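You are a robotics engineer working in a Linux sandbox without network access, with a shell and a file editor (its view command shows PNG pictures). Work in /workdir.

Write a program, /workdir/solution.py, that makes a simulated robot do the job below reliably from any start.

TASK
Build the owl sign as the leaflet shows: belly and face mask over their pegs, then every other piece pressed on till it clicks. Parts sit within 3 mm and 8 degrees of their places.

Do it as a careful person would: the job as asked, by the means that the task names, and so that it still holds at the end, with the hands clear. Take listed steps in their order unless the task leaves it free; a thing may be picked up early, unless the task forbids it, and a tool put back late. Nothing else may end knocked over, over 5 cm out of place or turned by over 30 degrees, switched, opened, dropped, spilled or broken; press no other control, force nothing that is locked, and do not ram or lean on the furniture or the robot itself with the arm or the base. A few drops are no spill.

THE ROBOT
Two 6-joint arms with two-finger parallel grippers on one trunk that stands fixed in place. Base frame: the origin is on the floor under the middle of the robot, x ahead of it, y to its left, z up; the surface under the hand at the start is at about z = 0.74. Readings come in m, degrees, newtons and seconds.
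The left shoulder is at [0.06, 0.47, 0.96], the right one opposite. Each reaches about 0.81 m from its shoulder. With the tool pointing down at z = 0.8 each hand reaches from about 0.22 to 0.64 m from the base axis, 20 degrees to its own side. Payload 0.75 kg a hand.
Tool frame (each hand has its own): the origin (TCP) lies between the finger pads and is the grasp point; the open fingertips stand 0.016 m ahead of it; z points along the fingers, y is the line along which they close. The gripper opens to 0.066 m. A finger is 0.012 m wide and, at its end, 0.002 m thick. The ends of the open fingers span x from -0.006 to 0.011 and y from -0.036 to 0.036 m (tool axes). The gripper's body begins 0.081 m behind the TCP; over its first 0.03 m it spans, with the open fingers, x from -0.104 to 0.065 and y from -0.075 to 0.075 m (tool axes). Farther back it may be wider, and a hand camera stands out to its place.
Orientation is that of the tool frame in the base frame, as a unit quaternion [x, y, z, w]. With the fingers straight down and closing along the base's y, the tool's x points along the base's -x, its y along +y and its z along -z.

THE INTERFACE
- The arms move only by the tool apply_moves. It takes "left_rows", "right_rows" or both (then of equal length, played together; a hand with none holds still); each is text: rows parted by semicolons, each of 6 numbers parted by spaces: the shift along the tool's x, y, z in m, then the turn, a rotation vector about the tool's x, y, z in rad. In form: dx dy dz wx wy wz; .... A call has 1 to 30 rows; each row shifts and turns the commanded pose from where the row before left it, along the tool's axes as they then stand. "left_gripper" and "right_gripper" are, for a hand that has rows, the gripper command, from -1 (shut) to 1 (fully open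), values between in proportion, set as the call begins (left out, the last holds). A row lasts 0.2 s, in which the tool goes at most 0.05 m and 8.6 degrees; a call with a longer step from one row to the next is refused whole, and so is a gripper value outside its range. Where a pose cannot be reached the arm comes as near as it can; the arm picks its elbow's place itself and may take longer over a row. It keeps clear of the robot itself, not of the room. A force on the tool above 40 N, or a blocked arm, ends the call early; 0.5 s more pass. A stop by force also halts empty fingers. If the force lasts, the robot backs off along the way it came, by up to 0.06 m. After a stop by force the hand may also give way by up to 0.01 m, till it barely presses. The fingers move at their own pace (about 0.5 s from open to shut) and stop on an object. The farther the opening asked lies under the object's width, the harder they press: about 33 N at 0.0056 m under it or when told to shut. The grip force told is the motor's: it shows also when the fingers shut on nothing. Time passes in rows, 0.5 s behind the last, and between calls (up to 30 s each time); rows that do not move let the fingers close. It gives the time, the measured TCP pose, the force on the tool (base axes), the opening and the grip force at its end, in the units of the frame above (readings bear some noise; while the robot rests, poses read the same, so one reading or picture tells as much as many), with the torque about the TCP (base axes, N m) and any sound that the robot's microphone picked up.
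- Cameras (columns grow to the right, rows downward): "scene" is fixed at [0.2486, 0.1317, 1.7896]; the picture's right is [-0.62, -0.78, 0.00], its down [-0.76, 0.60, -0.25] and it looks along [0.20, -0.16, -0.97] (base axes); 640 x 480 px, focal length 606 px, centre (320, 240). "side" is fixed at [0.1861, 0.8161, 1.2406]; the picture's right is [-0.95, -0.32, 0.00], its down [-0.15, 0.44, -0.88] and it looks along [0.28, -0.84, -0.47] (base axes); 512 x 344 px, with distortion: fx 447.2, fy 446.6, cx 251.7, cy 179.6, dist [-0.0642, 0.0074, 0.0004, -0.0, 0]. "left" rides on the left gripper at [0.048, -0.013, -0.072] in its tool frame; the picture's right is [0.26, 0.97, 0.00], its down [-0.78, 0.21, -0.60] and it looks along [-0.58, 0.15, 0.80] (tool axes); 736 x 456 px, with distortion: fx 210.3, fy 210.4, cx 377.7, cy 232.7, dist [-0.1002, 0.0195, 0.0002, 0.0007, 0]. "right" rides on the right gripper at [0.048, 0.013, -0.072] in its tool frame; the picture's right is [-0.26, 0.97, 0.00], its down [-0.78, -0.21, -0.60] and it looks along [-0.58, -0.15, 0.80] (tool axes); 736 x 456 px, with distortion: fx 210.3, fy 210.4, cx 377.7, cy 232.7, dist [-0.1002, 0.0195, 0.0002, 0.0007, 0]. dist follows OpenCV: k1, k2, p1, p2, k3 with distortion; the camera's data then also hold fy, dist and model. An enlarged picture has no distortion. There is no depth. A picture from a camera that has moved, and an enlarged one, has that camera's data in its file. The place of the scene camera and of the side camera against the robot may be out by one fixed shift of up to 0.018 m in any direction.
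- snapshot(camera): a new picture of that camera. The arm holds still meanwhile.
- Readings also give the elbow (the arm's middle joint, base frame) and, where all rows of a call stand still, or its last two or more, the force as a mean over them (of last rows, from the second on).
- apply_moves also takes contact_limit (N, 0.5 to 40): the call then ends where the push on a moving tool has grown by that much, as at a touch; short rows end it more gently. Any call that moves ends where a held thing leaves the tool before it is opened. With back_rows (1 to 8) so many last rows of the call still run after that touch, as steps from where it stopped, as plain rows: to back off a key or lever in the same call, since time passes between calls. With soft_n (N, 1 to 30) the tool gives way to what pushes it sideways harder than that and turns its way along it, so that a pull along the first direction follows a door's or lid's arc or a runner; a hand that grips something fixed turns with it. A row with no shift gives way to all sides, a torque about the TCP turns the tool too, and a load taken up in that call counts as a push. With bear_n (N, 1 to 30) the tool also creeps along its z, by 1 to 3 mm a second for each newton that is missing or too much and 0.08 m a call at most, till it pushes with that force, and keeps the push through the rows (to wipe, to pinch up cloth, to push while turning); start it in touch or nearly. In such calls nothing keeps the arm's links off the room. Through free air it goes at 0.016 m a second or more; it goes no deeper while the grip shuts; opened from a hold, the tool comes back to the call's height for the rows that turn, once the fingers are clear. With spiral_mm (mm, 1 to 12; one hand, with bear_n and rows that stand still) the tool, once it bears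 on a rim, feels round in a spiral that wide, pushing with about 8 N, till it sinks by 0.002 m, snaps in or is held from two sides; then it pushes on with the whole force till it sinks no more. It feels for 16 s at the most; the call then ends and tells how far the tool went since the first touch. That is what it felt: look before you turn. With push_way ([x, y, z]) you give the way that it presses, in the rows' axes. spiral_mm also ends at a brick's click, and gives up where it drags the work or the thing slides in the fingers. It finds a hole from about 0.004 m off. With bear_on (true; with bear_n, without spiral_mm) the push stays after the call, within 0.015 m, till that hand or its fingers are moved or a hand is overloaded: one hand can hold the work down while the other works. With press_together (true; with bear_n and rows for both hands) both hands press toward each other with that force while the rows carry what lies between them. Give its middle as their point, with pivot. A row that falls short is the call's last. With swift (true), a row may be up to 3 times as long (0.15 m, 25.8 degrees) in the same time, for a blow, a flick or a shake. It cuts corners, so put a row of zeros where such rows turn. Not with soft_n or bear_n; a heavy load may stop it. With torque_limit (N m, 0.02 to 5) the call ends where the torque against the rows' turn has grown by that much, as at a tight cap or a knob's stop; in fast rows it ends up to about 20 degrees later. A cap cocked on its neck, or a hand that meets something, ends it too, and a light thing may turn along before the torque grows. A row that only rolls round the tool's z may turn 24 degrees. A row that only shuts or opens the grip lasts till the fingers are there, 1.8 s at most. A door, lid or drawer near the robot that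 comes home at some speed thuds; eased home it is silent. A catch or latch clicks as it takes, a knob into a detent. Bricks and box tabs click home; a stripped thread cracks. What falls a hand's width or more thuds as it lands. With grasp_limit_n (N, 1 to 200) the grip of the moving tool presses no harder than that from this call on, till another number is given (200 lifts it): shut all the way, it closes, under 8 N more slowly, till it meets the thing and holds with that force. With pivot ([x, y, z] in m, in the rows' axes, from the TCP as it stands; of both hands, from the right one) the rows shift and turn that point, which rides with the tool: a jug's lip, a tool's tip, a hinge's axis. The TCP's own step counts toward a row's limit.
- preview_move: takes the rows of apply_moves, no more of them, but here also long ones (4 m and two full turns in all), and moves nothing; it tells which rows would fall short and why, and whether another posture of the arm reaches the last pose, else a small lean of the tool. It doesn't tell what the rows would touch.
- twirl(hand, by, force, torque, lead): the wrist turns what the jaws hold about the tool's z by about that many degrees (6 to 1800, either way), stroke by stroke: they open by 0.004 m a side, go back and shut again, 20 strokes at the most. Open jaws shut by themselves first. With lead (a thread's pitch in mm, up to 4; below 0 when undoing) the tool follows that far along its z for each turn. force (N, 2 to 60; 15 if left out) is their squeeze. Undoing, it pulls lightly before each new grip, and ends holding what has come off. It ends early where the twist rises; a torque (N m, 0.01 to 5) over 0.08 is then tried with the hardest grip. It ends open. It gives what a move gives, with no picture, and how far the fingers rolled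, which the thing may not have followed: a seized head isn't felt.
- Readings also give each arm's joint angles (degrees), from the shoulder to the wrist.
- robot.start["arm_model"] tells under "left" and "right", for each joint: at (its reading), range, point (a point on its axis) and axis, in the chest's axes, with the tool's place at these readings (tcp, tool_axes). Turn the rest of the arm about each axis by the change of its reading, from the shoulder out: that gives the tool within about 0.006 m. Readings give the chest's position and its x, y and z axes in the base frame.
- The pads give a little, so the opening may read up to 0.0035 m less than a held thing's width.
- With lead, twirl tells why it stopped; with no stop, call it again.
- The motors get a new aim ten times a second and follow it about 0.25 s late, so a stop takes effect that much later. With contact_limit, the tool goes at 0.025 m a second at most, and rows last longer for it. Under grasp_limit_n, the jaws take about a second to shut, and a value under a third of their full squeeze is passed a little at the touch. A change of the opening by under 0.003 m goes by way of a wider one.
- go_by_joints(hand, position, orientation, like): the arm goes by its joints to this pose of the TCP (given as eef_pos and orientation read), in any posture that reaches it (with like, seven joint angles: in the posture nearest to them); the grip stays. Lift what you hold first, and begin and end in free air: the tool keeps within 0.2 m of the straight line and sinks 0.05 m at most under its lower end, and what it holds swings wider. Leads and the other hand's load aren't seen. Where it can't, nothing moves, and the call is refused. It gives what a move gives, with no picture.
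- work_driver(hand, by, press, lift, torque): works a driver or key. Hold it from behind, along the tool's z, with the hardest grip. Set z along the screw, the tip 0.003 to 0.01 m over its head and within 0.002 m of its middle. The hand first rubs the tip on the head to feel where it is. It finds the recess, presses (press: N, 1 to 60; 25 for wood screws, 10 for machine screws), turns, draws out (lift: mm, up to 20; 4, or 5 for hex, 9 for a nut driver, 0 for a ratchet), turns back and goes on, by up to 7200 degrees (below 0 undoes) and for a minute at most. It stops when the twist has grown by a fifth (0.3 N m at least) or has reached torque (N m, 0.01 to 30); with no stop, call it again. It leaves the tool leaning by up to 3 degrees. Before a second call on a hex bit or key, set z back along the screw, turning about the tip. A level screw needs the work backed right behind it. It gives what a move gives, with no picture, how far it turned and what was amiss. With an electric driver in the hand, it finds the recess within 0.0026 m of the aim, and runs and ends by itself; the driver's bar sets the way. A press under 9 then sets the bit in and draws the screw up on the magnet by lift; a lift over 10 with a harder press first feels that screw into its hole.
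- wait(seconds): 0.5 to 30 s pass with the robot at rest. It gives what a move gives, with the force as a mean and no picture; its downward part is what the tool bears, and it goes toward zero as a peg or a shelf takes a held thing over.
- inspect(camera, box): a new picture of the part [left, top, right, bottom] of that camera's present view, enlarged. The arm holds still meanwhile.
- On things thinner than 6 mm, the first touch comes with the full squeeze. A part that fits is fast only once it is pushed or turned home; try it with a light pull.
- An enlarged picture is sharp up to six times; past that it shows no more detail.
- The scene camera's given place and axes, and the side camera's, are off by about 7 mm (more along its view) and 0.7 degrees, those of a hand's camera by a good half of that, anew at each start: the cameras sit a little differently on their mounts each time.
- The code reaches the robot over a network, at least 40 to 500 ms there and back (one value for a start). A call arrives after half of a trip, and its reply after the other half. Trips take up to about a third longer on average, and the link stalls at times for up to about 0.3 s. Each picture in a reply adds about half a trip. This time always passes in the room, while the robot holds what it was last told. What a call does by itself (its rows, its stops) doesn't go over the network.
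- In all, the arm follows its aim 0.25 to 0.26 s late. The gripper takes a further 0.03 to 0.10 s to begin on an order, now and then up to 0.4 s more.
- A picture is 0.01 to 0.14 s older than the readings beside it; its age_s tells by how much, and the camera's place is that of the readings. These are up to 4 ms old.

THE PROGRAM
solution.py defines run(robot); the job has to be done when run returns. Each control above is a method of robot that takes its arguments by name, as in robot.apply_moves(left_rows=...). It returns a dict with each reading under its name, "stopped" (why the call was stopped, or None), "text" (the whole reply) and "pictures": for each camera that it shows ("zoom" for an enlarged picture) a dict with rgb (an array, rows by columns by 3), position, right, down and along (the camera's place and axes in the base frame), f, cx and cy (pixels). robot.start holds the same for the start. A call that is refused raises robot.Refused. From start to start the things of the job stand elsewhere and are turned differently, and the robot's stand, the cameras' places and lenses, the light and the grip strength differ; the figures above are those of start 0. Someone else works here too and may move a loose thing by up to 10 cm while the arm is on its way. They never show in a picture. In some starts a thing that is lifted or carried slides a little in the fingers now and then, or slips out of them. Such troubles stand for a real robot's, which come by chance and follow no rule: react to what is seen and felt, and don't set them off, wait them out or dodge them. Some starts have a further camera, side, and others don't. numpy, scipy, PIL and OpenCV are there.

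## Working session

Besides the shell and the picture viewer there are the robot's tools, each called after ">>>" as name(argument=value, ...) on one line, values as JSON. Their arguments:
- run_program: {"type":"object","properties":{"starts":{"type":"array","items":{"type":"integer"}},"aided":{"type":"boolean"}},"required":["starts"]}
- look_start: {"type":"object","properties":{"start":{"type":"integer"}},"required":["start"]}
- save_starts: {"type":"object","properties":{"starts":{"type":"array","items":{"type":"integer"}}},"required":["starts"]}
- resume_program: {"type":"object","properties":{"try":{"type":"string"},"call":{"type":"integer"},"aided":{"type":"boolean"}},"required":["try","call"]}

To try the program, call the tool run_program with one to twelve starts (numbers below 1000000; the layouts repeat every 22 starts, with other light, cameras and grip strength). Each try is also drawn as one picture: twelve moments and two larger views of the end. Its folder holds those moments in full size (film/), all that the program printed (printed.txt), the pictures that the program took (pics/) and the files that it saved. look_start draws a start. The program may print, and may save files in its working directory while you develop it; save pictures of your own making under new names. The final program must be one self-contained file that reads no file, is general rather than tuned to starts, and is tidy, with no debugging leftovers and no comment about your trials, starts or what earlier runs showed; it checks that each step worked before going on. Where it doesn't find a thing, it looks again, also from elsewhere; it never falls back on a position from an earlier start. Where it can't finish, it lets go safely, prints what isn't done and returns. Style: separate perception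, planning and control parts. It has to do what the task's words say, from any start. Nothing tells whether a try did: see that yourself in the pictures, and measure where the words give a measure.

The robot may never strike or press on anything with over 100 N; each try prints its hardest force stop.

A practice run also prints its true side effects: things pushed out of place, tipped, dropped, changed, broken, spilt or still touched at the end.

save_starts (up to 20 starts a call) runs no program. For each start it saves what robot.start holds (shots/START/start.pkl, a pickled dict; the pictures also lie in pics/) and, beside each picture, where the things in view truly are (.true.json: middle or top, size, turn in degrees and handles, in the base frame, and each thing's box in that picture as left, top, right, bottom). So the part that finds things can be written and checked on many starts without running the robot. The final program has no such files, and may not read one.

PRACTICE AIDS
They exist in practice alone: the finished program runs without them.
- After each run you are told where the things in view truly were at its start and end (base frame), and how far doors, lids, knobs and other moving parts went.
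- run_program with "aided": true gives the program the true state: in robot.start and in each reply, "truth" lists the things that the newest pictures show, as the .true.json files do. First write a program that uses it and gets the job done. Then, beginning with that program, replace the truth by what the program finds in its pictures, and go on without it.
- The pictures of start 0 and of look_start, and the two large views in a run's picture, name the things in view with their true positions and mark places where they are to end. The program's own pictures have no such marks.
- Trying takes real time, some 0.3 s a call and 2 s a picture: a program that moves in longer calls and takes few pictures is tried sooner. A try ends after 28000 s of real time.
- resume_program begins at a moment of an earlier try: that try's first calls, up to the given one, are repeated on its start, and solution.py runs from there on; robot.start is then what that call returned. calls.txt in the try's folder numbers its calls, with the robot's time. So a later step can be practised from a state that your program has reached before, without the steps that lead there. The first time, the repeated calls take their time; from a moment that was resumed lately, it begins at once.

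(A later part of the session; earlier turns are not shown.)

View /workdir/dev/ends_051.png

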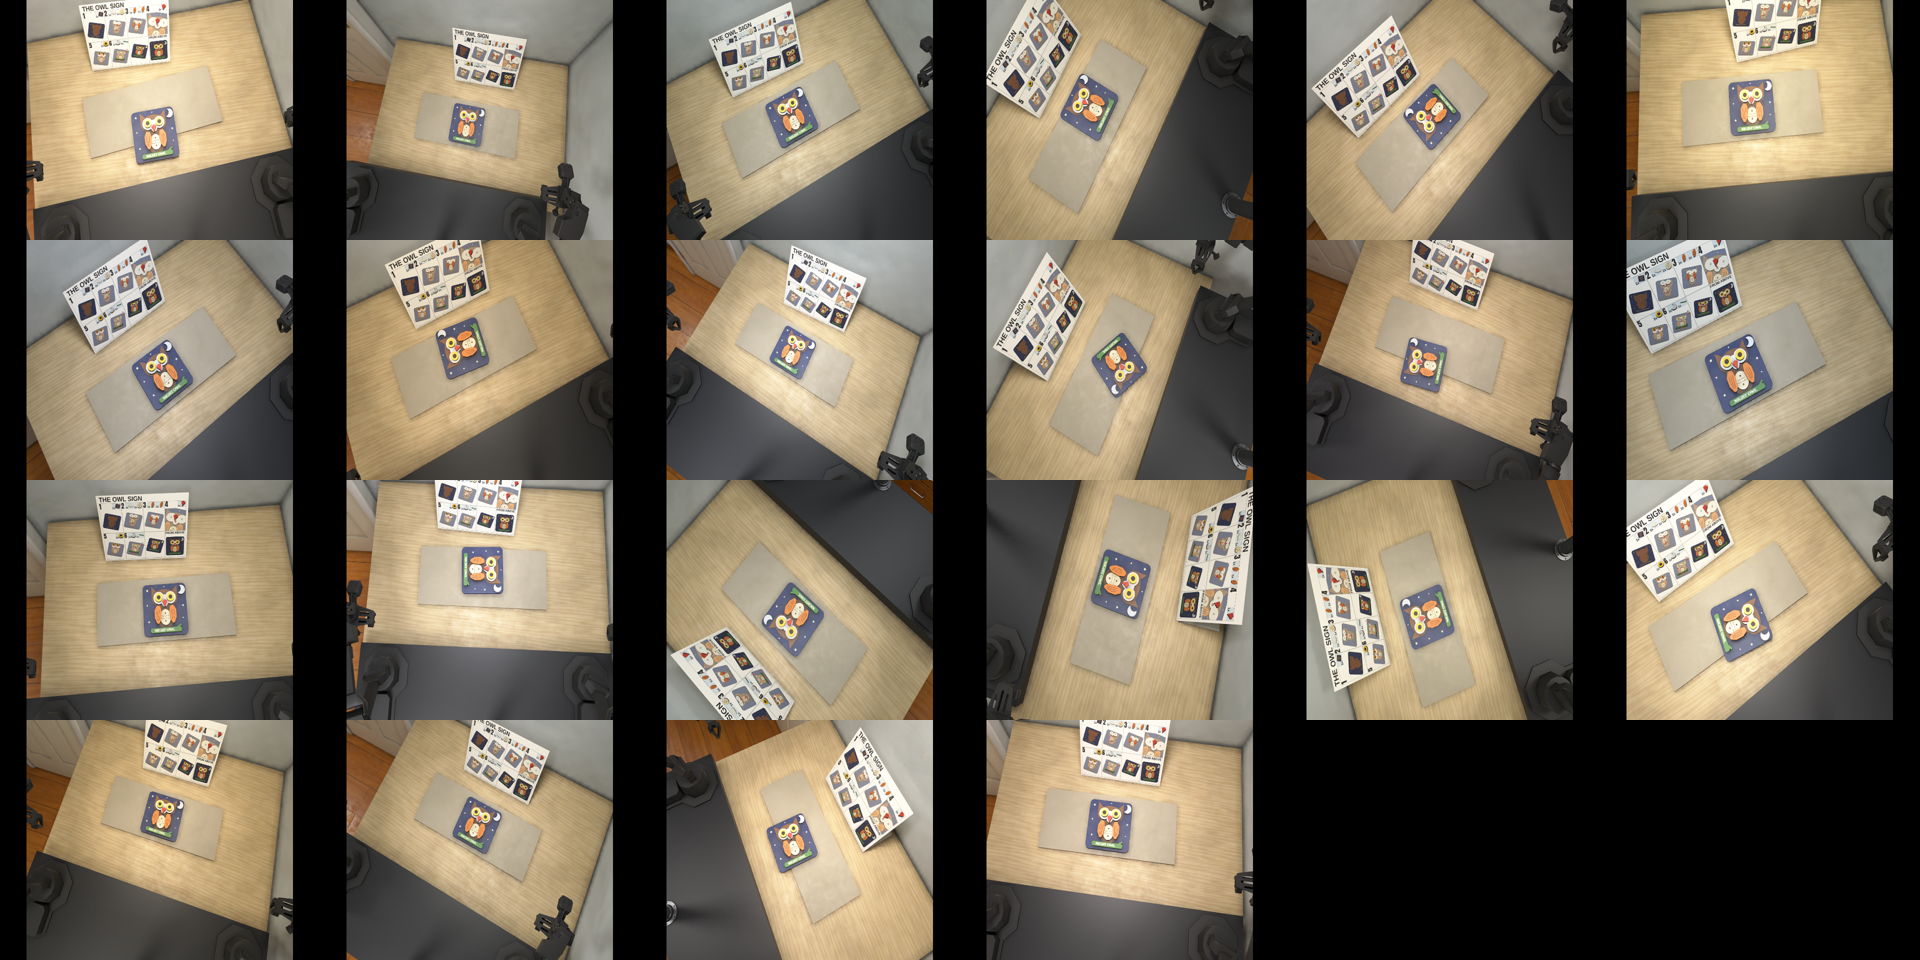

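```bash
cd /workdir && cat src/i_task.py
```

```text
# ----------------------------------------------------------------------------
# Control: going places and looking at things
# ----------------------------------------------------------------------------

PLAQUE_TOP = 0.759
COMPASS = np.array([(1, 0, 0), (0, 1, 0), (-1, 0, 0), (0, -1, 0)], float)
SEARCH_SPOTS = np.array([(0.3, 0.12), (0.55, 0.3), (0.32, 0.4), (0.3, -0.12), (0.55, -0.3), (0.32, -0.4)])


class Scout:
    """Takes the arms and their cameras about, and keeps what is known of the table up to date."""

    def __init__(self, robot):
        self.link = Link(robot)
        self.arms = [Arm(self.link, side) for side in ("left", "right")]
        self.scene = Camera(self.link, "scene")
        self.scene_pose, self.world = None, None
        self.last_overview, self.last_seen_in = None, {}

    def park(self, arm):
        if not arm.is_parked:
            goal = make_pose((0.25, np.copysign(0.53, arm.chain.shoulder[1]), 1.02), tool_axes(0.0, 0.0))
            arm.follow(travel_path(self.world, arm, goal) if self.world else [goal], 0.04, FULL_OPENING)
            arm.is_parked = True

    def travel(self, arm, goal, opening=None):
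        for other in self.arms:
            if other is not arm:
                self.park(other)
        arm.follow(travel_path(self.world, arm, goal), 0.02 if arm.load else 0.03, opening)

    def overview(self):
        """The scene camera's view of the table with the arms out of the way; the plaque is found in it."""
        for arm in self.arms:
            self.park(arm)
        corners = np.array([(x, y, PLAQUE_TOP) for x in (0.2, 0.8) for y in (-0.52, 0.52)])
        view = self.scene.mosaic(apply(inverse(self.scene.lens.given_pose), corners), 2.2)
        if self.world:
            view.pose = self.scene_pose
            fit = refine_plaque(view, self.world.plaque, self.world.done, 2 * MM)
            if fit.support < 0.6:
                fit = find_plaque(view, PLAQUE_TOP, self.world.done)
        else:
            fit = find_plaque(view, PLAQUE_TOP, [])
        if fit.support < 0.4:
            raise Setback("the plaque is not to be seen")
        level = flat_pose(*view.on_level(view.project(fit.pose[:3, 3]), PLAQUE_TOP), yaw_of(fit.pose))
        if self.world:
            self.world.plaque = level if tilt_of(fit.pose) < 0.03 else fit.pose
        else:
            self.scene_pose = view.pose = level @ inverse(fit.pose) @ view.pose
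            board = find_board(view, PLAQUE_TOP - THICKNESS)
            self.world = World(level, board, find_leaflet(view, board[2, 3] - BOARD_THICKNESS))
        return view

    def survey(self):
        """Find the plaque and the pieces that are not on it yet."""
        view, world = self.overview(), self.world
        self.last_overview, world.loose = view, []
        for z, on_plaque in ((PLAQUE_TOP - 3 * MM, False), (PLAQUE_TOP + THICKNESS, True)):
            allowed = functools.partial(world.may_hold_piece, view, on_plaque=on_plaque)
            for _, kind, pose in find_pieces(world.missing(), view, z, allowed):
                world.loose.append(world.sighted(kind, pose, view.eye))
        world.loose = [piece for piece in world.loose if not (piece.stands or world.is_false_lead(piece))]

    def likely_spots(self, kind):
        """Where the table has changed since a piece was last seen, where it seemed to be, and patches of its colour."""
        overview, spots = self.last_overview, []
        allowed = functools.partial(self.world.may_hold_piece, overview)
        if kind in self.last_seen_in:
            spots += find_changes(self.last_seen_in[kind], overview, PLAQUE_TOP, allowed)
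        spots += [lead.middle for lead in self.world.false_leads if lead.kind.front is kind][-1:]
        spots += find_patches(kind, overview, PLAQUE_TOP, functools.partial(allowed, on_plaque=False))
        return [spot[:2] for rank, spot in enumerate(spots) if all(norm(spot - other) > 0.02 for other in spots[:rank])]

    def looks(self, kind):
        """Views by the hand cameras: of the likely spots from all sides, and then of the whole table."""
        world = self.world
        looks = [(spot, (0.09 * side + 0.05 * UP) * max(1, kind.radius / 0.035), side, kind.radius + 0.03)
                 for spot in self.likely_spots(kind) for side in COMPASS]
        looks += [(spot, 0.13 * UP, None, 0.2) for spot in (world.plaque[:2, 3], *SEARCH_SPOTS)]
        for spot, offset, side, radius in looks:
            with contextlib.suppress(Setback):
                point = with_z(spot, world.relief().at(spot) + THICKNESS)
                arm, pose = upright_pose(world, self.arms, point + offset, side)
                self.travel(arm, pose, FULL_OPENING)
                yield arm.look(point + radius * COMPASS)

    def search(self, kind):
        """Look for a piece that may be on its side or upside down, and take note of the surest sighting."""
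        world, best, sighted = self.world, 0.0, []
        for view in self.looks(kind):
            allowed = functools.partial(world.may_hold_piece, view)
            for z in (world.table + THICKNESS, PLAQUE_TOP + 2 * MM, PLAQUE_TOP + 17 * MM):
                for score, face, pose in find_pieces(kind.faces, view, z, allowed, True):
                    piece = world.sighted(face, pose, view.eye)
                    score -= 0.2 * world.is_false_lead(piece)
                    if score > best:
                        best, sighted = score, [piece]
            if best > 0.75:
                break
        world.loose += sighted

    def locate(self, kind, place):
        """The loose piece of this kind that is nearest to the place."""
        self.survey()
        if kind in self.world.missing():
            self.search(kind)
        if not self.world.of_kind(kind):
            raise Setback(f"the {kind.name} is nowhere to be seen")
        return min(self.world.of_kind(kind), key=lambda piece: norm(piece.middle - (self.world.plaque @ place)[:3, 3]))

    def see_plaque(self, arm, doubt):
        """The plaque's pose by the hand's camera, which looks farther afield if the plaque has been moved."""
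        world = self.world
        for is_lost in (False, True):
            view = arm.look(apply(world.plaque, PLAQUE_LAYERS[0][1] * (2.2 if is_lost else 1.1)))
            view.foreground += [piece.solid() for piece in world.loose + ([arm.held()] if arm.load else [])]
            guess = find_plaque(view, PLAQUE_TOP, world.done).pose if is_lost else world.plaque
            fit = refine_plaque(view, guess, world.done, doubt)
            if fit.support > 0.6 and fit.count > 80:
                return fit.pose
        raise Setback("the plaque is not where it was")

    def calibrate(self, arm):
        """Learn the arm's errors from views of the plaque, which has to lie still meanwhile."""
        arm.calibration.forget()
        plaque, misfit = self.world.plaque, 0.0
        for rank, pose in enumerate(calibration_poses(self.world, arm, 5)):
            self.travel(arm, pose)
            seen = self.see_plaque(arm, (12 if rank == 0 else 7) * MM)
            misfit = arm.calibration.learn(arm.joints, inverse(arm.pose @ arm.mount) @ seen, plaque)
        self.overview()
        if misfit > 6 or norm(difference(self.world.plaque, plaque)[:2]) > 2 * MM:
            arm.calibration.forget()
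            raise Setback("the views of the plaque disagree")

    def see_piece(self, arm, piece):
        """Correct the piece's pose by the hand's camera, which looks farther afield if the piece is not there."""
        kind, solids = piece.kind, self.world.solids(piece)
        view = arm.look(piece.middle + (kind.radius + 0.015) * COMPASS)
        score, pose = refine_piece(kind, view, piece.pose, solids, 5 * MM)
        if score < 0.75:
            view = arm.look(piece.middle + (kind.radius + 0.05) * COMPASS)
            allowed = functools.partial(self.world.may_hold_piece, view, other_than=piece)
            for _, _, guess in find_pieces([kind], view, piece.middle[2], allowed):
                score, pose = max((score, pose), refine_piece(kind, view, guess, solids, 3 * MM),
                                  key=lambda option: option[0])
        if score < 0.55:
            self.world.false_leads.append(piece)
            raise Setback(f"the {kind.name} is not where it was")
        piece.pose, self.last_seen_in[kind.front] = self.world.unsunk(piece, pose, view.eye), self.last_overview

    def see_load(self, arm):
        """Correct the pose of the piece in the hand."""
        kind = arm.load.kind
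        if arm.opening < 6 * MM:
            raise Setback(f"the {kind.name} is not in the hand")
        around = kind.middle + (kind.ring - kind.middle) * (1 + 0.008 / kind.radius)
        view = arm.look(apply(arm.held().pose, around))
        fit = refine_load(kind, view, arm.held().pose, arm.pose)
        if fit.support < 0.45:
            raise Setback(f"the {kind.name} sits oddly in the hand")
        arm.load.pose = inverse(arm.pose) @ fit.pose


# ----------------------------------------------------------------------------
# The job
# ----------------------------------------------------------------------------

ATTEMPTS = 8
GRIPPED_FORCE, PRESS_FORCE = 16.0, 22.0
AIMING_BIASES = np.array([(0, 0, 0), (0, 0, 0), (1, 1, 0), (-1, -1, 0)]) * MM


class Builder(Scout):
    """Works through the leaflet's steps."""

    def __init__(self, robot):
        super().__init__(robot)
        self.way_back, self.failed_placings = None, 0

    def clicks_due(self, *kinds):
        """How many pieces are snapped on once these have joined those that are done."""
        return sum(kind.clicks for kind in (*kinds, *(kind for kind, _ in self.world.done)))

    @contextlib.contextmanager
    def trying(self, kind, grasp):
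        """Note the grasp as one to avoid, should a setback come of it."""
        try:
            yield
        except Setback:
            self.world.failed_grasps[kind].append(grasp)
            raise

    def shove(self, push):
        """Set the shut fingertips down at the push's first pose, and take them through the others."""
        arm, poses = push.arm, push.poses
        self.world.pushes.append(poses[0])
        self.travel(arm, shifted(poses[0], 0.03 * UP), 0.0)
        arm.approach(shifted(poses[0], 0.012 * UP), 1.5 * MM)
        if arm.lower(poses[0], 5 * MM) > 3.5 * MM:
            raise Setback("the fingers do not get down for a push")
        arm.follow(poses[1:], 2.5 * MM)
        arm.relax()
        arm.rise(0.03)

    def size_up(self, piece, place):
        """Plan a grasp from a close look at the piece, taken from over that grasp if there is one."""
        pick, picks = Planner(self.world, self.arms, piece, place).pick(), []
        for _ in range(3):
            arm, pose = pick.arm, pick.pose
            if arm is None:
                arm, pose = upright_pose(self.world, self.arms, within_reach(self.arms, piece.middle))
            with self.trying(piece.kind, inverse(piece.pose) @ pose):
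                self.travel(arm, shifted(pose, LOOK_HEIGHT * UP), FULL_OPENING)
                self.see_piece(arm, piece)
            pick = Planner(self.world, self.arms, piece, place).pick(Pick(0, arm, pose))
            if pick.arm is None or (pick.arm is arm and arm.miss(pick.pose) < 0.02):
                return pick
            picks.append(pick)
        return min(picks, key=lambda option: option.cost)

    def prepare(self, piece, place):
        """Push the piece over or along till it can be grasped. Returns the piece as it then lies, and the grasp."""
        for _ in range(4):
            pick = Pick() if piece.stands else self.size_up(piece, place)
            planner = Planner(self.world, self.arms, piece, place)
            push = planner.topple() if piece.stands else planner.nudge() if pick.cost > NUDGE_COST else Push()
            if pick.cost < push.cost + NUDGE_COST:
                return piece, pick
            if push.arm is None:
                break
            self.shove(push)
            piece = self.locate(piece.kind.front, place)
        raise Setback(f"no grasp of the {piece.kind.name} is within reach")

    def take(self, piece, pick):
        """Grasp and lift the piece. Fingers that lean steeply get little hold, so they go as deep as they can."""
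        arm, back = pick.arm, way_out(pick.pose)
        deeper = np.clip(angle_between(pick.pose[:3, 2], -piece.pose[:3, 2]) - 0.66, 0, 0.25) * 12 * MM
        with self.trying(piece.kind, inverse(piece.pose) @ pick.pose):
            if arm.miss(pick.pose) > 0.02:
                self.travel(arm, shifted(pick.pose, LOOK_HEIGHT * UP), FULL_OPENING)
            arm.approach(shifted(pick.pose, 10 * MM * back), 1.5 * MM, opening_for(pick.width))
            for height, step, slack in ((5 * MM, 7 * MM, 3 * MM), (-deeper, 4 * MM, 3.5 * MM + deeper)):
                if arm.lower(shifted(pick.pose, height * back), step) > slack:
                    raise Setback(f"the fingers do not get down beside the {piece.kind.name}")
            arm.close()
            self.world.loose.remove(piece)
            arm.load, self.way_back = Piece(piece.kind, inverse(arm.pose) @ piece.pose), arm.pose
            arm.rise(30 * MM)
            self.see_load(arm)

    def lay_down(self, arm, pose):
        """Bring the tool to this pose, where the load lies on something, and let go."""
        self.travel(arm, shifted(pose, 0.02 * UP))
        arm.follow([shifted(pose, 7 * MM * UP)], 5 * MM)
        arm.lower(pose, 4 * MM)
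        return self.let_go(arm, 2 * FINGER_ROOM)

    def let_go(self, arm, room):
        piece = arm.held()
        self.world.loose.append(piece)
        arm.load = None
        arm.release(room)
        arm.rise(LOOK_HEIGHT)
        return piece

    def placing(self, arm, place):
        """The planner for the held piece, and what each of its equal places costs with the grip as it is."""
        planner = Planner(self.world, self.arms, arm.held(), place)
        return planner, planner.placing_cost(arm, inverse(arm.load.pose)[None], arm.opening)[:, 0]

    def fetch(self, piece, place):
        """Get the piece into a hand in such a way that it can be put in its place. Returns that arm."""
        for rounds in range(1, 6):
            piece, pick = self.prepare(piece, place)
            self.take(piece, pick)
            arm, grasp = pick.arm, inverse(pick.arm.load.pose)
            planner, costs = self.placing(arm, place)
            if costs.min() < (1 + rounds) * REGRASP_COST:
                return arm
            onward, rest = planner.best_rest(arm, grasp)
            if costs.min() < onward + rounds * REGRASP_COST:
                return arm
            if rounds > 1:
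                self.world.failed_grasps[piece.kind].append(inverse(piece.pose) @ pick.pose)
            piece = self.lay_down(arm, rest if np.isfinite(onward) else self.way_back)
            if piece.kind.is_back:
                piece = self.locate(piece.kind.front, place)
        raise Setback(f"no way of holding the {piece.kind.name} reaches its place")

    def hover(self, arm, place):
        """Hold the load just over its pegs. Returns the tool's pose at which it would be seated."""
        pegs = PEG_LENGTH + THICKNESS * (arm.load.kind is MASK)
        for _ in range(4):
            planner, costs = self.placing(arm, place)
            if not np.isfinite(costs.min()):
                raise Setback(f"the {arm.load.kind.name} cannot be put on as it is held")
            seat = lambda: self.world.plaque @ planner.places[np.argmin(costs)] @ inverse(arm.load.pose)
            self.travel(arm, shifted(seat(), (pegs + 0.025) * UP))
            self.see_load(arm)
            self.world.plaque = self.see_plaque(arm, 4 * MM)
            if arm.miss(seat()) < 0.015:
                arm.approach(shifted(seat(), (pegs + MM) * UP), MM)
                return seat()
        raise Setback("the hand does not get over the pegs")

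    def put_on(self, arm, place):
        """Lower the load over its pegs, press it if it is to click, and let go. Returns the piece.

        A piece with one socket may have tipped past its peg, so it is kept in the hand till it clicks or is seen to
        be down, unless the fingers keep it from going down or all else has failed.
        """
        kind, due = arm.load.kind, self.clicks_due(arm.load.kind)
        has_clicked = lambda: kind.clicks and self.link.clicks >= due
        for bias in AIMING_BIASES:
            seat = shifted(self.hover(arm, place), bias)
            if arm.lower(shifted(seat, release_height(kind) * UP), 2.5 * MM) < 2.5 * MM:
                fingers_land = self.world.relief().clearance(apply(seat, finger_points(arm.opening))) < 0
                if kind.clicks:
                    arm.press(GRIPPED_FORCE, due, arm.height_over(seat) + 4 * MM)
                if has_clicked() or len(kind.sockets) > 1 or fingers_land or self.failed_placings > 1:
                    return self.let_go(arm, 5 * MM)
                self.see_load(arm)
                aside, height = self.world.offset(arm.held(), place)
                if aside < 5 * MM and abs(height) < 2.5 * MM:
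                    return self.let_go(arm, 5 * MM)
            arm.relax()
            arm.rise(0.02)
            if has_clicked():
                arm.lower(seat, 4 * MM)
                return self.let_go(arm, 5 * MM)
        self.failed_placings += 1
        self.world.failed_grasps[kind].append(inverse(arm.load.pose))
        raise Setback(f"the {kind.name} does not go over its pegs")

    def offset(self, arm, piece, place):
        self.world.plaque = self.see_plaque(arm, 4 * MM)
        self.see_piece(arm, piece)
        return self.world.offset(piece, place)

    def press_on(self, piece, socket, force, due):
        """Press on a piece near one of its sockets with the shut fingertips. Returns the arm."""
        point = apply(piece.pose, (0.6 * socket + 0.4 * piece.kind.middle) * (1, 1, 0))
        arm, pose = upright_pose(self.world, self.arms, point)
        self.travel(arm, shifted(pose, 0.025 * UP), 0.0)
        arm.approach(shifted(pose, 5 * MM * UP), 1.5 * MM)
        arm.press(force, due, 0.025)
        arm.relax()
        arm.rise(LOOK_HEIGHT)
        arm.open(FULL_OPENING)
        return arm

    def seat(self, piece, place, arm=None):
        """Whether the piece is all the way on. If it is only partly down its pegs, the fingertips press on it."""
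        kind, due = piece.kind, self.clicks_due(piece.kind)
        has_clicked = lambda: kind.clicks and self.link.clicks >= due
        if arm is None:
            arm, pose = upright_pose(self.world, self.arms, piece.middle)
            self.travel(arm, shifted(pose, LOOK_HEIGHT * UP), FULL_OPENING)
        for socket in kind.sockets:
            if has_clicked():
                return True
            aside, height = self.offset(arm, piece, place)
            if aside > 4 * MM or (height < 2 * MM and not kind.clicks):
                return aside <= 4 * MM
            arm = self.press_on(piece, socket, *((PRESS_FORCE, due) if kind.clicks else (8.0, np.inf)))
        if has_clicked():
            return True
        aside, height = self.offset(arm, piece, place)
        return aside < 2.5 * MM and height < (1.5 if kind.clicks else 2) * MM

    def mount(self, kind, place):
        """One attempt at one of the leaflet's steps."""
        piece = self.locate(kind, place)
        if piece.kind.is_back or self.world.offset(piece, place)[0] > 8 * MM or not self.seat(piece, place):
            arm = self.fetch(piece, place)
            piece = self.put_on(arm, place)
            if not self.seat(piece, place, arm):
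                raise Setback(f"the {kind.name} is not seated")
        self.world.loose.remove(piece)

    def secure(self):
        """If fewer pieces are snapped on than should be, press on them again, the latest first."""
        due = self.clicks_due()
        if self.link.clicks < due:
            self.overview()
        for kind, place in reversed(self.world.done):
            for socket in kind.sockets:
                if kind.clicks and self.link.clicks < due:
                    arm = self.press_on(Piece(kind, self.world.plaque @ place), socket, PRESS_FORCE, due)
                    self.world.plaque = self.see_plaque(arm, 4 * MM)
        if self.link.clicks < due:
            print(f"Not sure: the {self.world.done[-1][0].name} is down, but a click is missing.")
        self.link.clicks = due

    def recover(self):
        """Put back what a hand still holds, and get the hands off the table."""
        for arm in self.arms:
            if arm.is_parked:
                continue
            with contextlib.suppress(*MISHAPS):
                arm.relax()
                if arm.load and arm.opening > 6 * MM:
                    arm.rise(0.02)
                    self.lay_down(arm, self.way_back)
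            with contextlib.suppress(*MISHAPS):
                if arm.load and arm.opening > 6 * MM:
                    arm.lower(shifted(arm.pose, -0.08 * UP), 4 * MM)
                    self.let_go(arm, 2 * FINGER_ROOM)
                arm.load = None
                arm.release(5 * MM)
                arm.rise(0.03)

    def persist(self, action, *arguments):
        """Try something till it works. Returns whether it did."""
        for _ in range(ATTEMPTS):
            try:
                action(*arguments)
                return True
            except MISHAPS as mishap:
                print(f"Setback: {mishap}.")
                self.recover()
        return False

    def build(self):
        """Returns the steps that are not done."""
        if not (self.persist(self.overview) and all(self.persist(self.calibrate, arm) for arm in self.arms)):
            return STEPS
        for number, step in enumerate(STEPS):
            self.failed_placings = 0
            if not self.persist(self.mount, *step):
                return STEPS[number:]
            self.world.done.append(step)
            if not self.persist(self.secure):
                return STEPS[number:]
        return []


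def run(robot):
    builder = Builder(robot)
    left_over = builder.build()
    for arm in builder.arms:
        builder.persist(builder.park, arm)
    print("Not done: " + ", ".join(kind.name for kind, _ in left_over) + "." if left_over else "The owl sign is built.")
```

```bash
cd /workdir && cat src/h_arm.py; sed -n 305,345p solution.py
```

```text
# ----------------------------------------------------------------------------
# Control: one arm
# ----------------------------------------------------------------------------

class Arm:
    """Moves the tool to poses of the room, making up for false readings and for the joints' sag and friction."""

    # A joint rests at its aim plus SAG, less PLAY if it has been rising and plus PLAY if it has been falling.
    SAG = np.radians([0, 0.5, -0.2, 0, 0.3, 0])
    PLAY = np.radians([0.13, 0.7, 0.2, 0.12, 0.15, 0.12])
    REVERSAL = np.radians([0.1, 0.4, 0.4, 0.3, 0.3, 0.3])
    WEIGHTS = np.array([1, 1, 0.6, 0.06, 0.06, 0.06])

    def __init__(self, link, side):
        self.link, self.side = link, side
        self.chain = Chain(link.start["arm_model"][side], link.start["chest position"])
        self.camera = Camera(link, side)
        self.read(link.start)
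        self.calibration = Calibration(self.chain,
                                       inverse(self.chain.forward(self.joints)) @ self.camera.lens.given_pose)
        self.aim, self.way, self.is_parked = self.joints, np.zeros(6), False
        self.load = None

    def read(self, reply):
        axes = Rotation.from_quat(reply[f"{self.side}_orientation"]).as_matrix()
        self.joints = self.chain.joints(make_pose(reply[f"{self.side}_eef_pos"], axes))
        self.opening = reply[f"{self.side}_gripper_width"]
        self.force = np.array(reply[f"{self.side}_ft_force"])

    @property
    def pose(self):
        return self.calibration.tool(self.joints)

    @property
    def mount(self):
        return self.calibration.mount

    def held(self):
        """The load as it now is in the room."""
        return Piece(self.load.kind, self.pose @ self.load.pose)

    def strain(self, poses):
        return self.chain.strain(self.calibration.joints(poses))

    def look(self, points):
        """An enlarged picture of these points, with the fingers as its foreground."""
        pixels = self.camera.pixels(apply(inverse(self.pose @ self.mount), points))
        view = self.camera.enlarge(pixels.min(0), pixels.max(0))
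        self.joints = self.chain.joints(view.given_pose @ inverse(self.calibration.given_mount))
        view.pose = self.pose @ self.mount
        view.foreground = [apply(self.pose, rings) for rings in finger_solids(self.opening)]
        return view

    def play(self, steps, opening=None, **options):
        """Send rows, each a change of pose in the tool's axes."""
        rows = ";".join(" ".join(f"{value:.6f}" for value in (*step[:3, 3], *turn_vector(step[:3, :3])))
                        for step in steps)
        if opening is not None:
            options[f"{self.side}_gripper"] = float(np.clip(2 * opening / FULL_OPENING - 1, -1, 1))
        reply = self.link.call("apply_moves", **{f"{self.side}_rows": rows}, **options)
        self.read(reply)
        if reply["stopped"] or "out of reach" in reply["text"]:
            self.aim = self.joints
            raise Setback(f"the {self.side} arm did not get through: {reply['stopped'] or 'out of reach'}")

    def aim_for(self, joints):
        return joints - self.SAG + self.PLAY * self.way

    def drive(self, aims, opening=None, touching=False):
        """Command these joint angles, one a row. Only while touching does the aim run ahead of the arm."""
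        commands = subdivided(self.chain.forward(np.array([self.aim, *aims])), 0.045, 0.14)
        steps = inverse(commands[:-1]) @ commands[1:]
        self.is_parked = False
        for first in range(0, len(steps), 30):
            self.play(steps[first:first + 30], opening)
        self.aim = aims[-1] if touching else self.aim_for(self.joints)

    def follow(self, poses, pace, opening=None):
        """Go through the poses, by at most pace a row, taking up each joint's play where it turns back."""
        path = self.calibration.joints(subdivided([self.pose, *poses], pace))
        path = np.vstack([path[:-1], path[-2] + np.outer((0.6, 0.9, 1), path[-1] - path[-2])])
        aims = []
        for before, joints in zip(path, path[1:]):
            self.way = np.clip(self.way + (joints - before) / self.REVERSAL, -1, 1)
            aims.append(self.aim_for(joints))
        self.drive(aims, opening)

    def creep(self, pose, drop, touching=False):
        """A slow step down by drop at most, which takes out most of the sideways error. The shoulder never rises."""
        here = self.pose
        effects = np.array([difference(self.calibration.tool(self.joints + probe), here) / 1e-4
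                            for probe in 1e-4 * np.eye(6)])
        wanted = 0.65 * difference(pose, here)
        wanted[2] = np.clip(pose[2, 3] - here[2, 3], -drop, 0)
        move = lsq_linear(np.vstack([(effects * self.WEIGHTS).T, 0.03 * np.eye(6)]),
                          np.r_[wanted * self.WEIGHTS, np.zeros(6)], (np.where(np.arange(6) == 1, 0, -1), 1), "bvls").x
        way, self.way = self.way, np.clip(self.way + move / self.REVERSAL, -1, 1)
        shares = np.linspace(0, 1, 3 + int(-wanted[2] / (3 * MM)))[1:]
        self.drive(self.aim + np.outer(shares, move + self.PLAY * (self.way - way)), touching=touching)

    def miss(self, pose):
        """How far the tool is to the side of the pose, counting its turn too."""
        return norm(difference(self.pose, pose) * self.WEIGHTS * (1, 1, 0, 1, 1, 1))

    def height_over(self, pose):
        return self.pose[2, 3] - pose[2, 3]

    def approach(self, pose, tolerance, opening=None):
        """Come down to just over the pose, and in line with it."""
        self.follow([shifted(pose, 14 * MM * UP), shifted(pose, 7 * MM * UP)], 8 * MM, opening)
        for _ in range(8):
            if self.miss(pose) < tolerance and self.height_over(pose) < 4 * MM:
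                return
            self.creep(pose, np.clip(self.height_over(pose) - 3 * MM, 1.5 * MM, 8 * MM))
        if self.miss(pose) > 2.5 * tolerance:
            raise Setback(f"the {self.side} arm does not settle")

    def lower(self, pose, step):
        """Step down to the pose, pressing only lightly on what is in the way. Returns the height left."""
        stalls = 0
        while self.height_over(pose) > MM and stalls < 3:
            before = self.height_over(pose)
            self.creep(pose, step, touching=True)
            if before - self.height_over(pose) < 0.3 * min(step, before):
                stalls += 3 if self.force[2] > 9 else 1
            else:
                stalls = max(stalls - 0.5, 0)
        return self.height_over(pose)

    def relax(self):
        """Take off whatever push the arm has built up, leaving it where it is."""
        self.way = np.zeros(6)
        self.drive(self.aim + np.outer((0.5, 1), self.aim_for(self.joints) - self.aim))

    def press(self, force, clicks, depth):
        """Bear down ever harder till the count of clicks is up to this one, or the force or the depth is reached."""
        start = self.pose
        for _ in range(16):
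            if self.link.clicks >= clicks or self.force[2] > force or self.height_over(start) < -depth:
                break
            self.creep(shifted(self.pose, -0.01 * UP), 3 * MM, touching=True)

    def rise(self, height):
        goal = shifted(self.pose, height * UP)
        for _ in range(3):
            self.follow([goal], 6 * MM)
            if self.height_over(goal) > -0.012:
                break

    def open(self, opening):
        self.play([np.eye(4)] * 3, opening, grasp_limit_n=200)

    def release(self, room):
        """Open by this much, and only then ease off, so that the hand cannot lift its load again.

        Fingers that open against things on both sides could lift those. They are slackened and drawn out, and if they
        are still wedged then, what hangs on them is set down again.
        """
        start, gripped = self.pose, self.opening
        wanted = min(gripped + room, FULL_OPENING)
        self.open(wanted)
        for least in (1.8 * MM, 1.0 * MM, 0.3 * MM):
            if self.opening > wanted - 1.2 * MM:
                break
            self.lower(start, 4 * MM)
            self.open(max(self.opening - MM, gripped + least))
            self.relax()
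            self.rise(15 * MM)
            self.open(wanted)
        self.relax()

    def close(self):
        """Shut gently, so that the piece can settle between the fingers, and then firmly."""
        self.play([np.eye(4)] * 6, 0.0, grasp_limit_n=6)
        self.play([np.eye(4)] * 3, 0.0, grasp_limit_n=200)
MOON = Kind("moon", without(ellipse(0, 0, 20), ellipse(-16.96, 4.96, 16.43)), "white", [(8, 0)],
            felt=without(ellipse(0, 0, 20), ellipse(-23.2, 6.8, 16.43)))
BRANCH = Kind("branch", union(box(0, 0, 150, 20, 8), polygon([(53.8, 6), (70, 17)], 4)), "green",
              [(-52, 0), (36, 0)])
MOON_SOCKET_FROM_BEHIND = np.array([(6.74, -4.31, 0)]) * MM
LETTERING = np.array([(x, y, 0) for y in range(-4, 5, 2) for x in range(-50, 50, 2)]) * MM
KINDS = [face for kind in (BELLY, MASK, LEFT_WING, RIGHT_WING, BEAK, EYE, MOON, BRANCH) for face in kind.faces]

EAR = polygon([(39.3, 78.2), (64, 100), (64, 44.4)])
BODY = union(ellipse(0, 46, 64, 40), ellipse(0, -18, 50, 64), EAR, mirrored(EAR))
BAR = box(-4, -89, 130, 12, 5)
BASE = box(0, 0, 216, 220, 20)
PADS = [box(x, -27, 14, 56, 6) for x in (-37, 37)]
STARS = union(*[star(x, y, radius + 0.25, 0.43) for x, y, radius in
                [(-85, 85, 7), (0, 99, 4), (-88, 20, 5), (90, 12, 6), (-82, -50, 6), (86, -40, 4)]])
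SKY = without(BASE, BODY, BAR)
PLAQUE = Model([Face(SKY, 0, -10, BASE), Face(SKY, 0, 0, lambda p: -STARS(p)), Face(BODY, 3, 0), Face(BAR, 3, 0)],
               115, 2.0, 0.7, feet=False)

PEGS = [(ellipse(x, y, 3), top) for x, y, top in
        [(-29, 46, 21), (29, 46, 21), (0, -20, 11), (0, -52, 11), (-37, -10, 21), (-37, -44, 21), (37, -10, 21),
         (37, -44, 21), (-52, -89, 11), (36, -89, 11)]] + [(box(0, 24, 8, 8), 21), (box(92, 78, 8, 8), 8)]
BOARD = box(0, 0, 270, 680)
LEAFLET = box(125, 0, 250, 420)

# The leaflet's steps: each piece, and where its top ends up on the plaque.
STEPS = [(kind, flat_pose(x * MM, y * MM, z * MM)) for kind, x, y, z in [
    (BELLY, 0, -36, 13), (MASK, 0, 46, 13), (LEFT_WING, -36.7, -25.4, 23), (RIGHT_WING, 36.7, -25.4, 23),
    (BEAK, 0, 21.7, 23), (EYE, -29, 46, 23), (EYE, 29, 46, 23), (MOON, 84, 78, 10), (BRANCH, 0, -89, 13)]]


def prism(shape, extent, bottom, top, spacing=3.0):
    ring = outlines(shape, extent, spacing)[0]
    return np.stack([with_z(ring, float(bottom)), with_z(ring, float(top))]) * MM


def slab(x, y, bottom, top):
    ring = [(x[0], y[0]), (x[1], y[0]), (x[1], y[1]), (x[0], y[1])]
    return np.stack([with_z(ring, bottom), with_z(ring, top)]) * MM
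```

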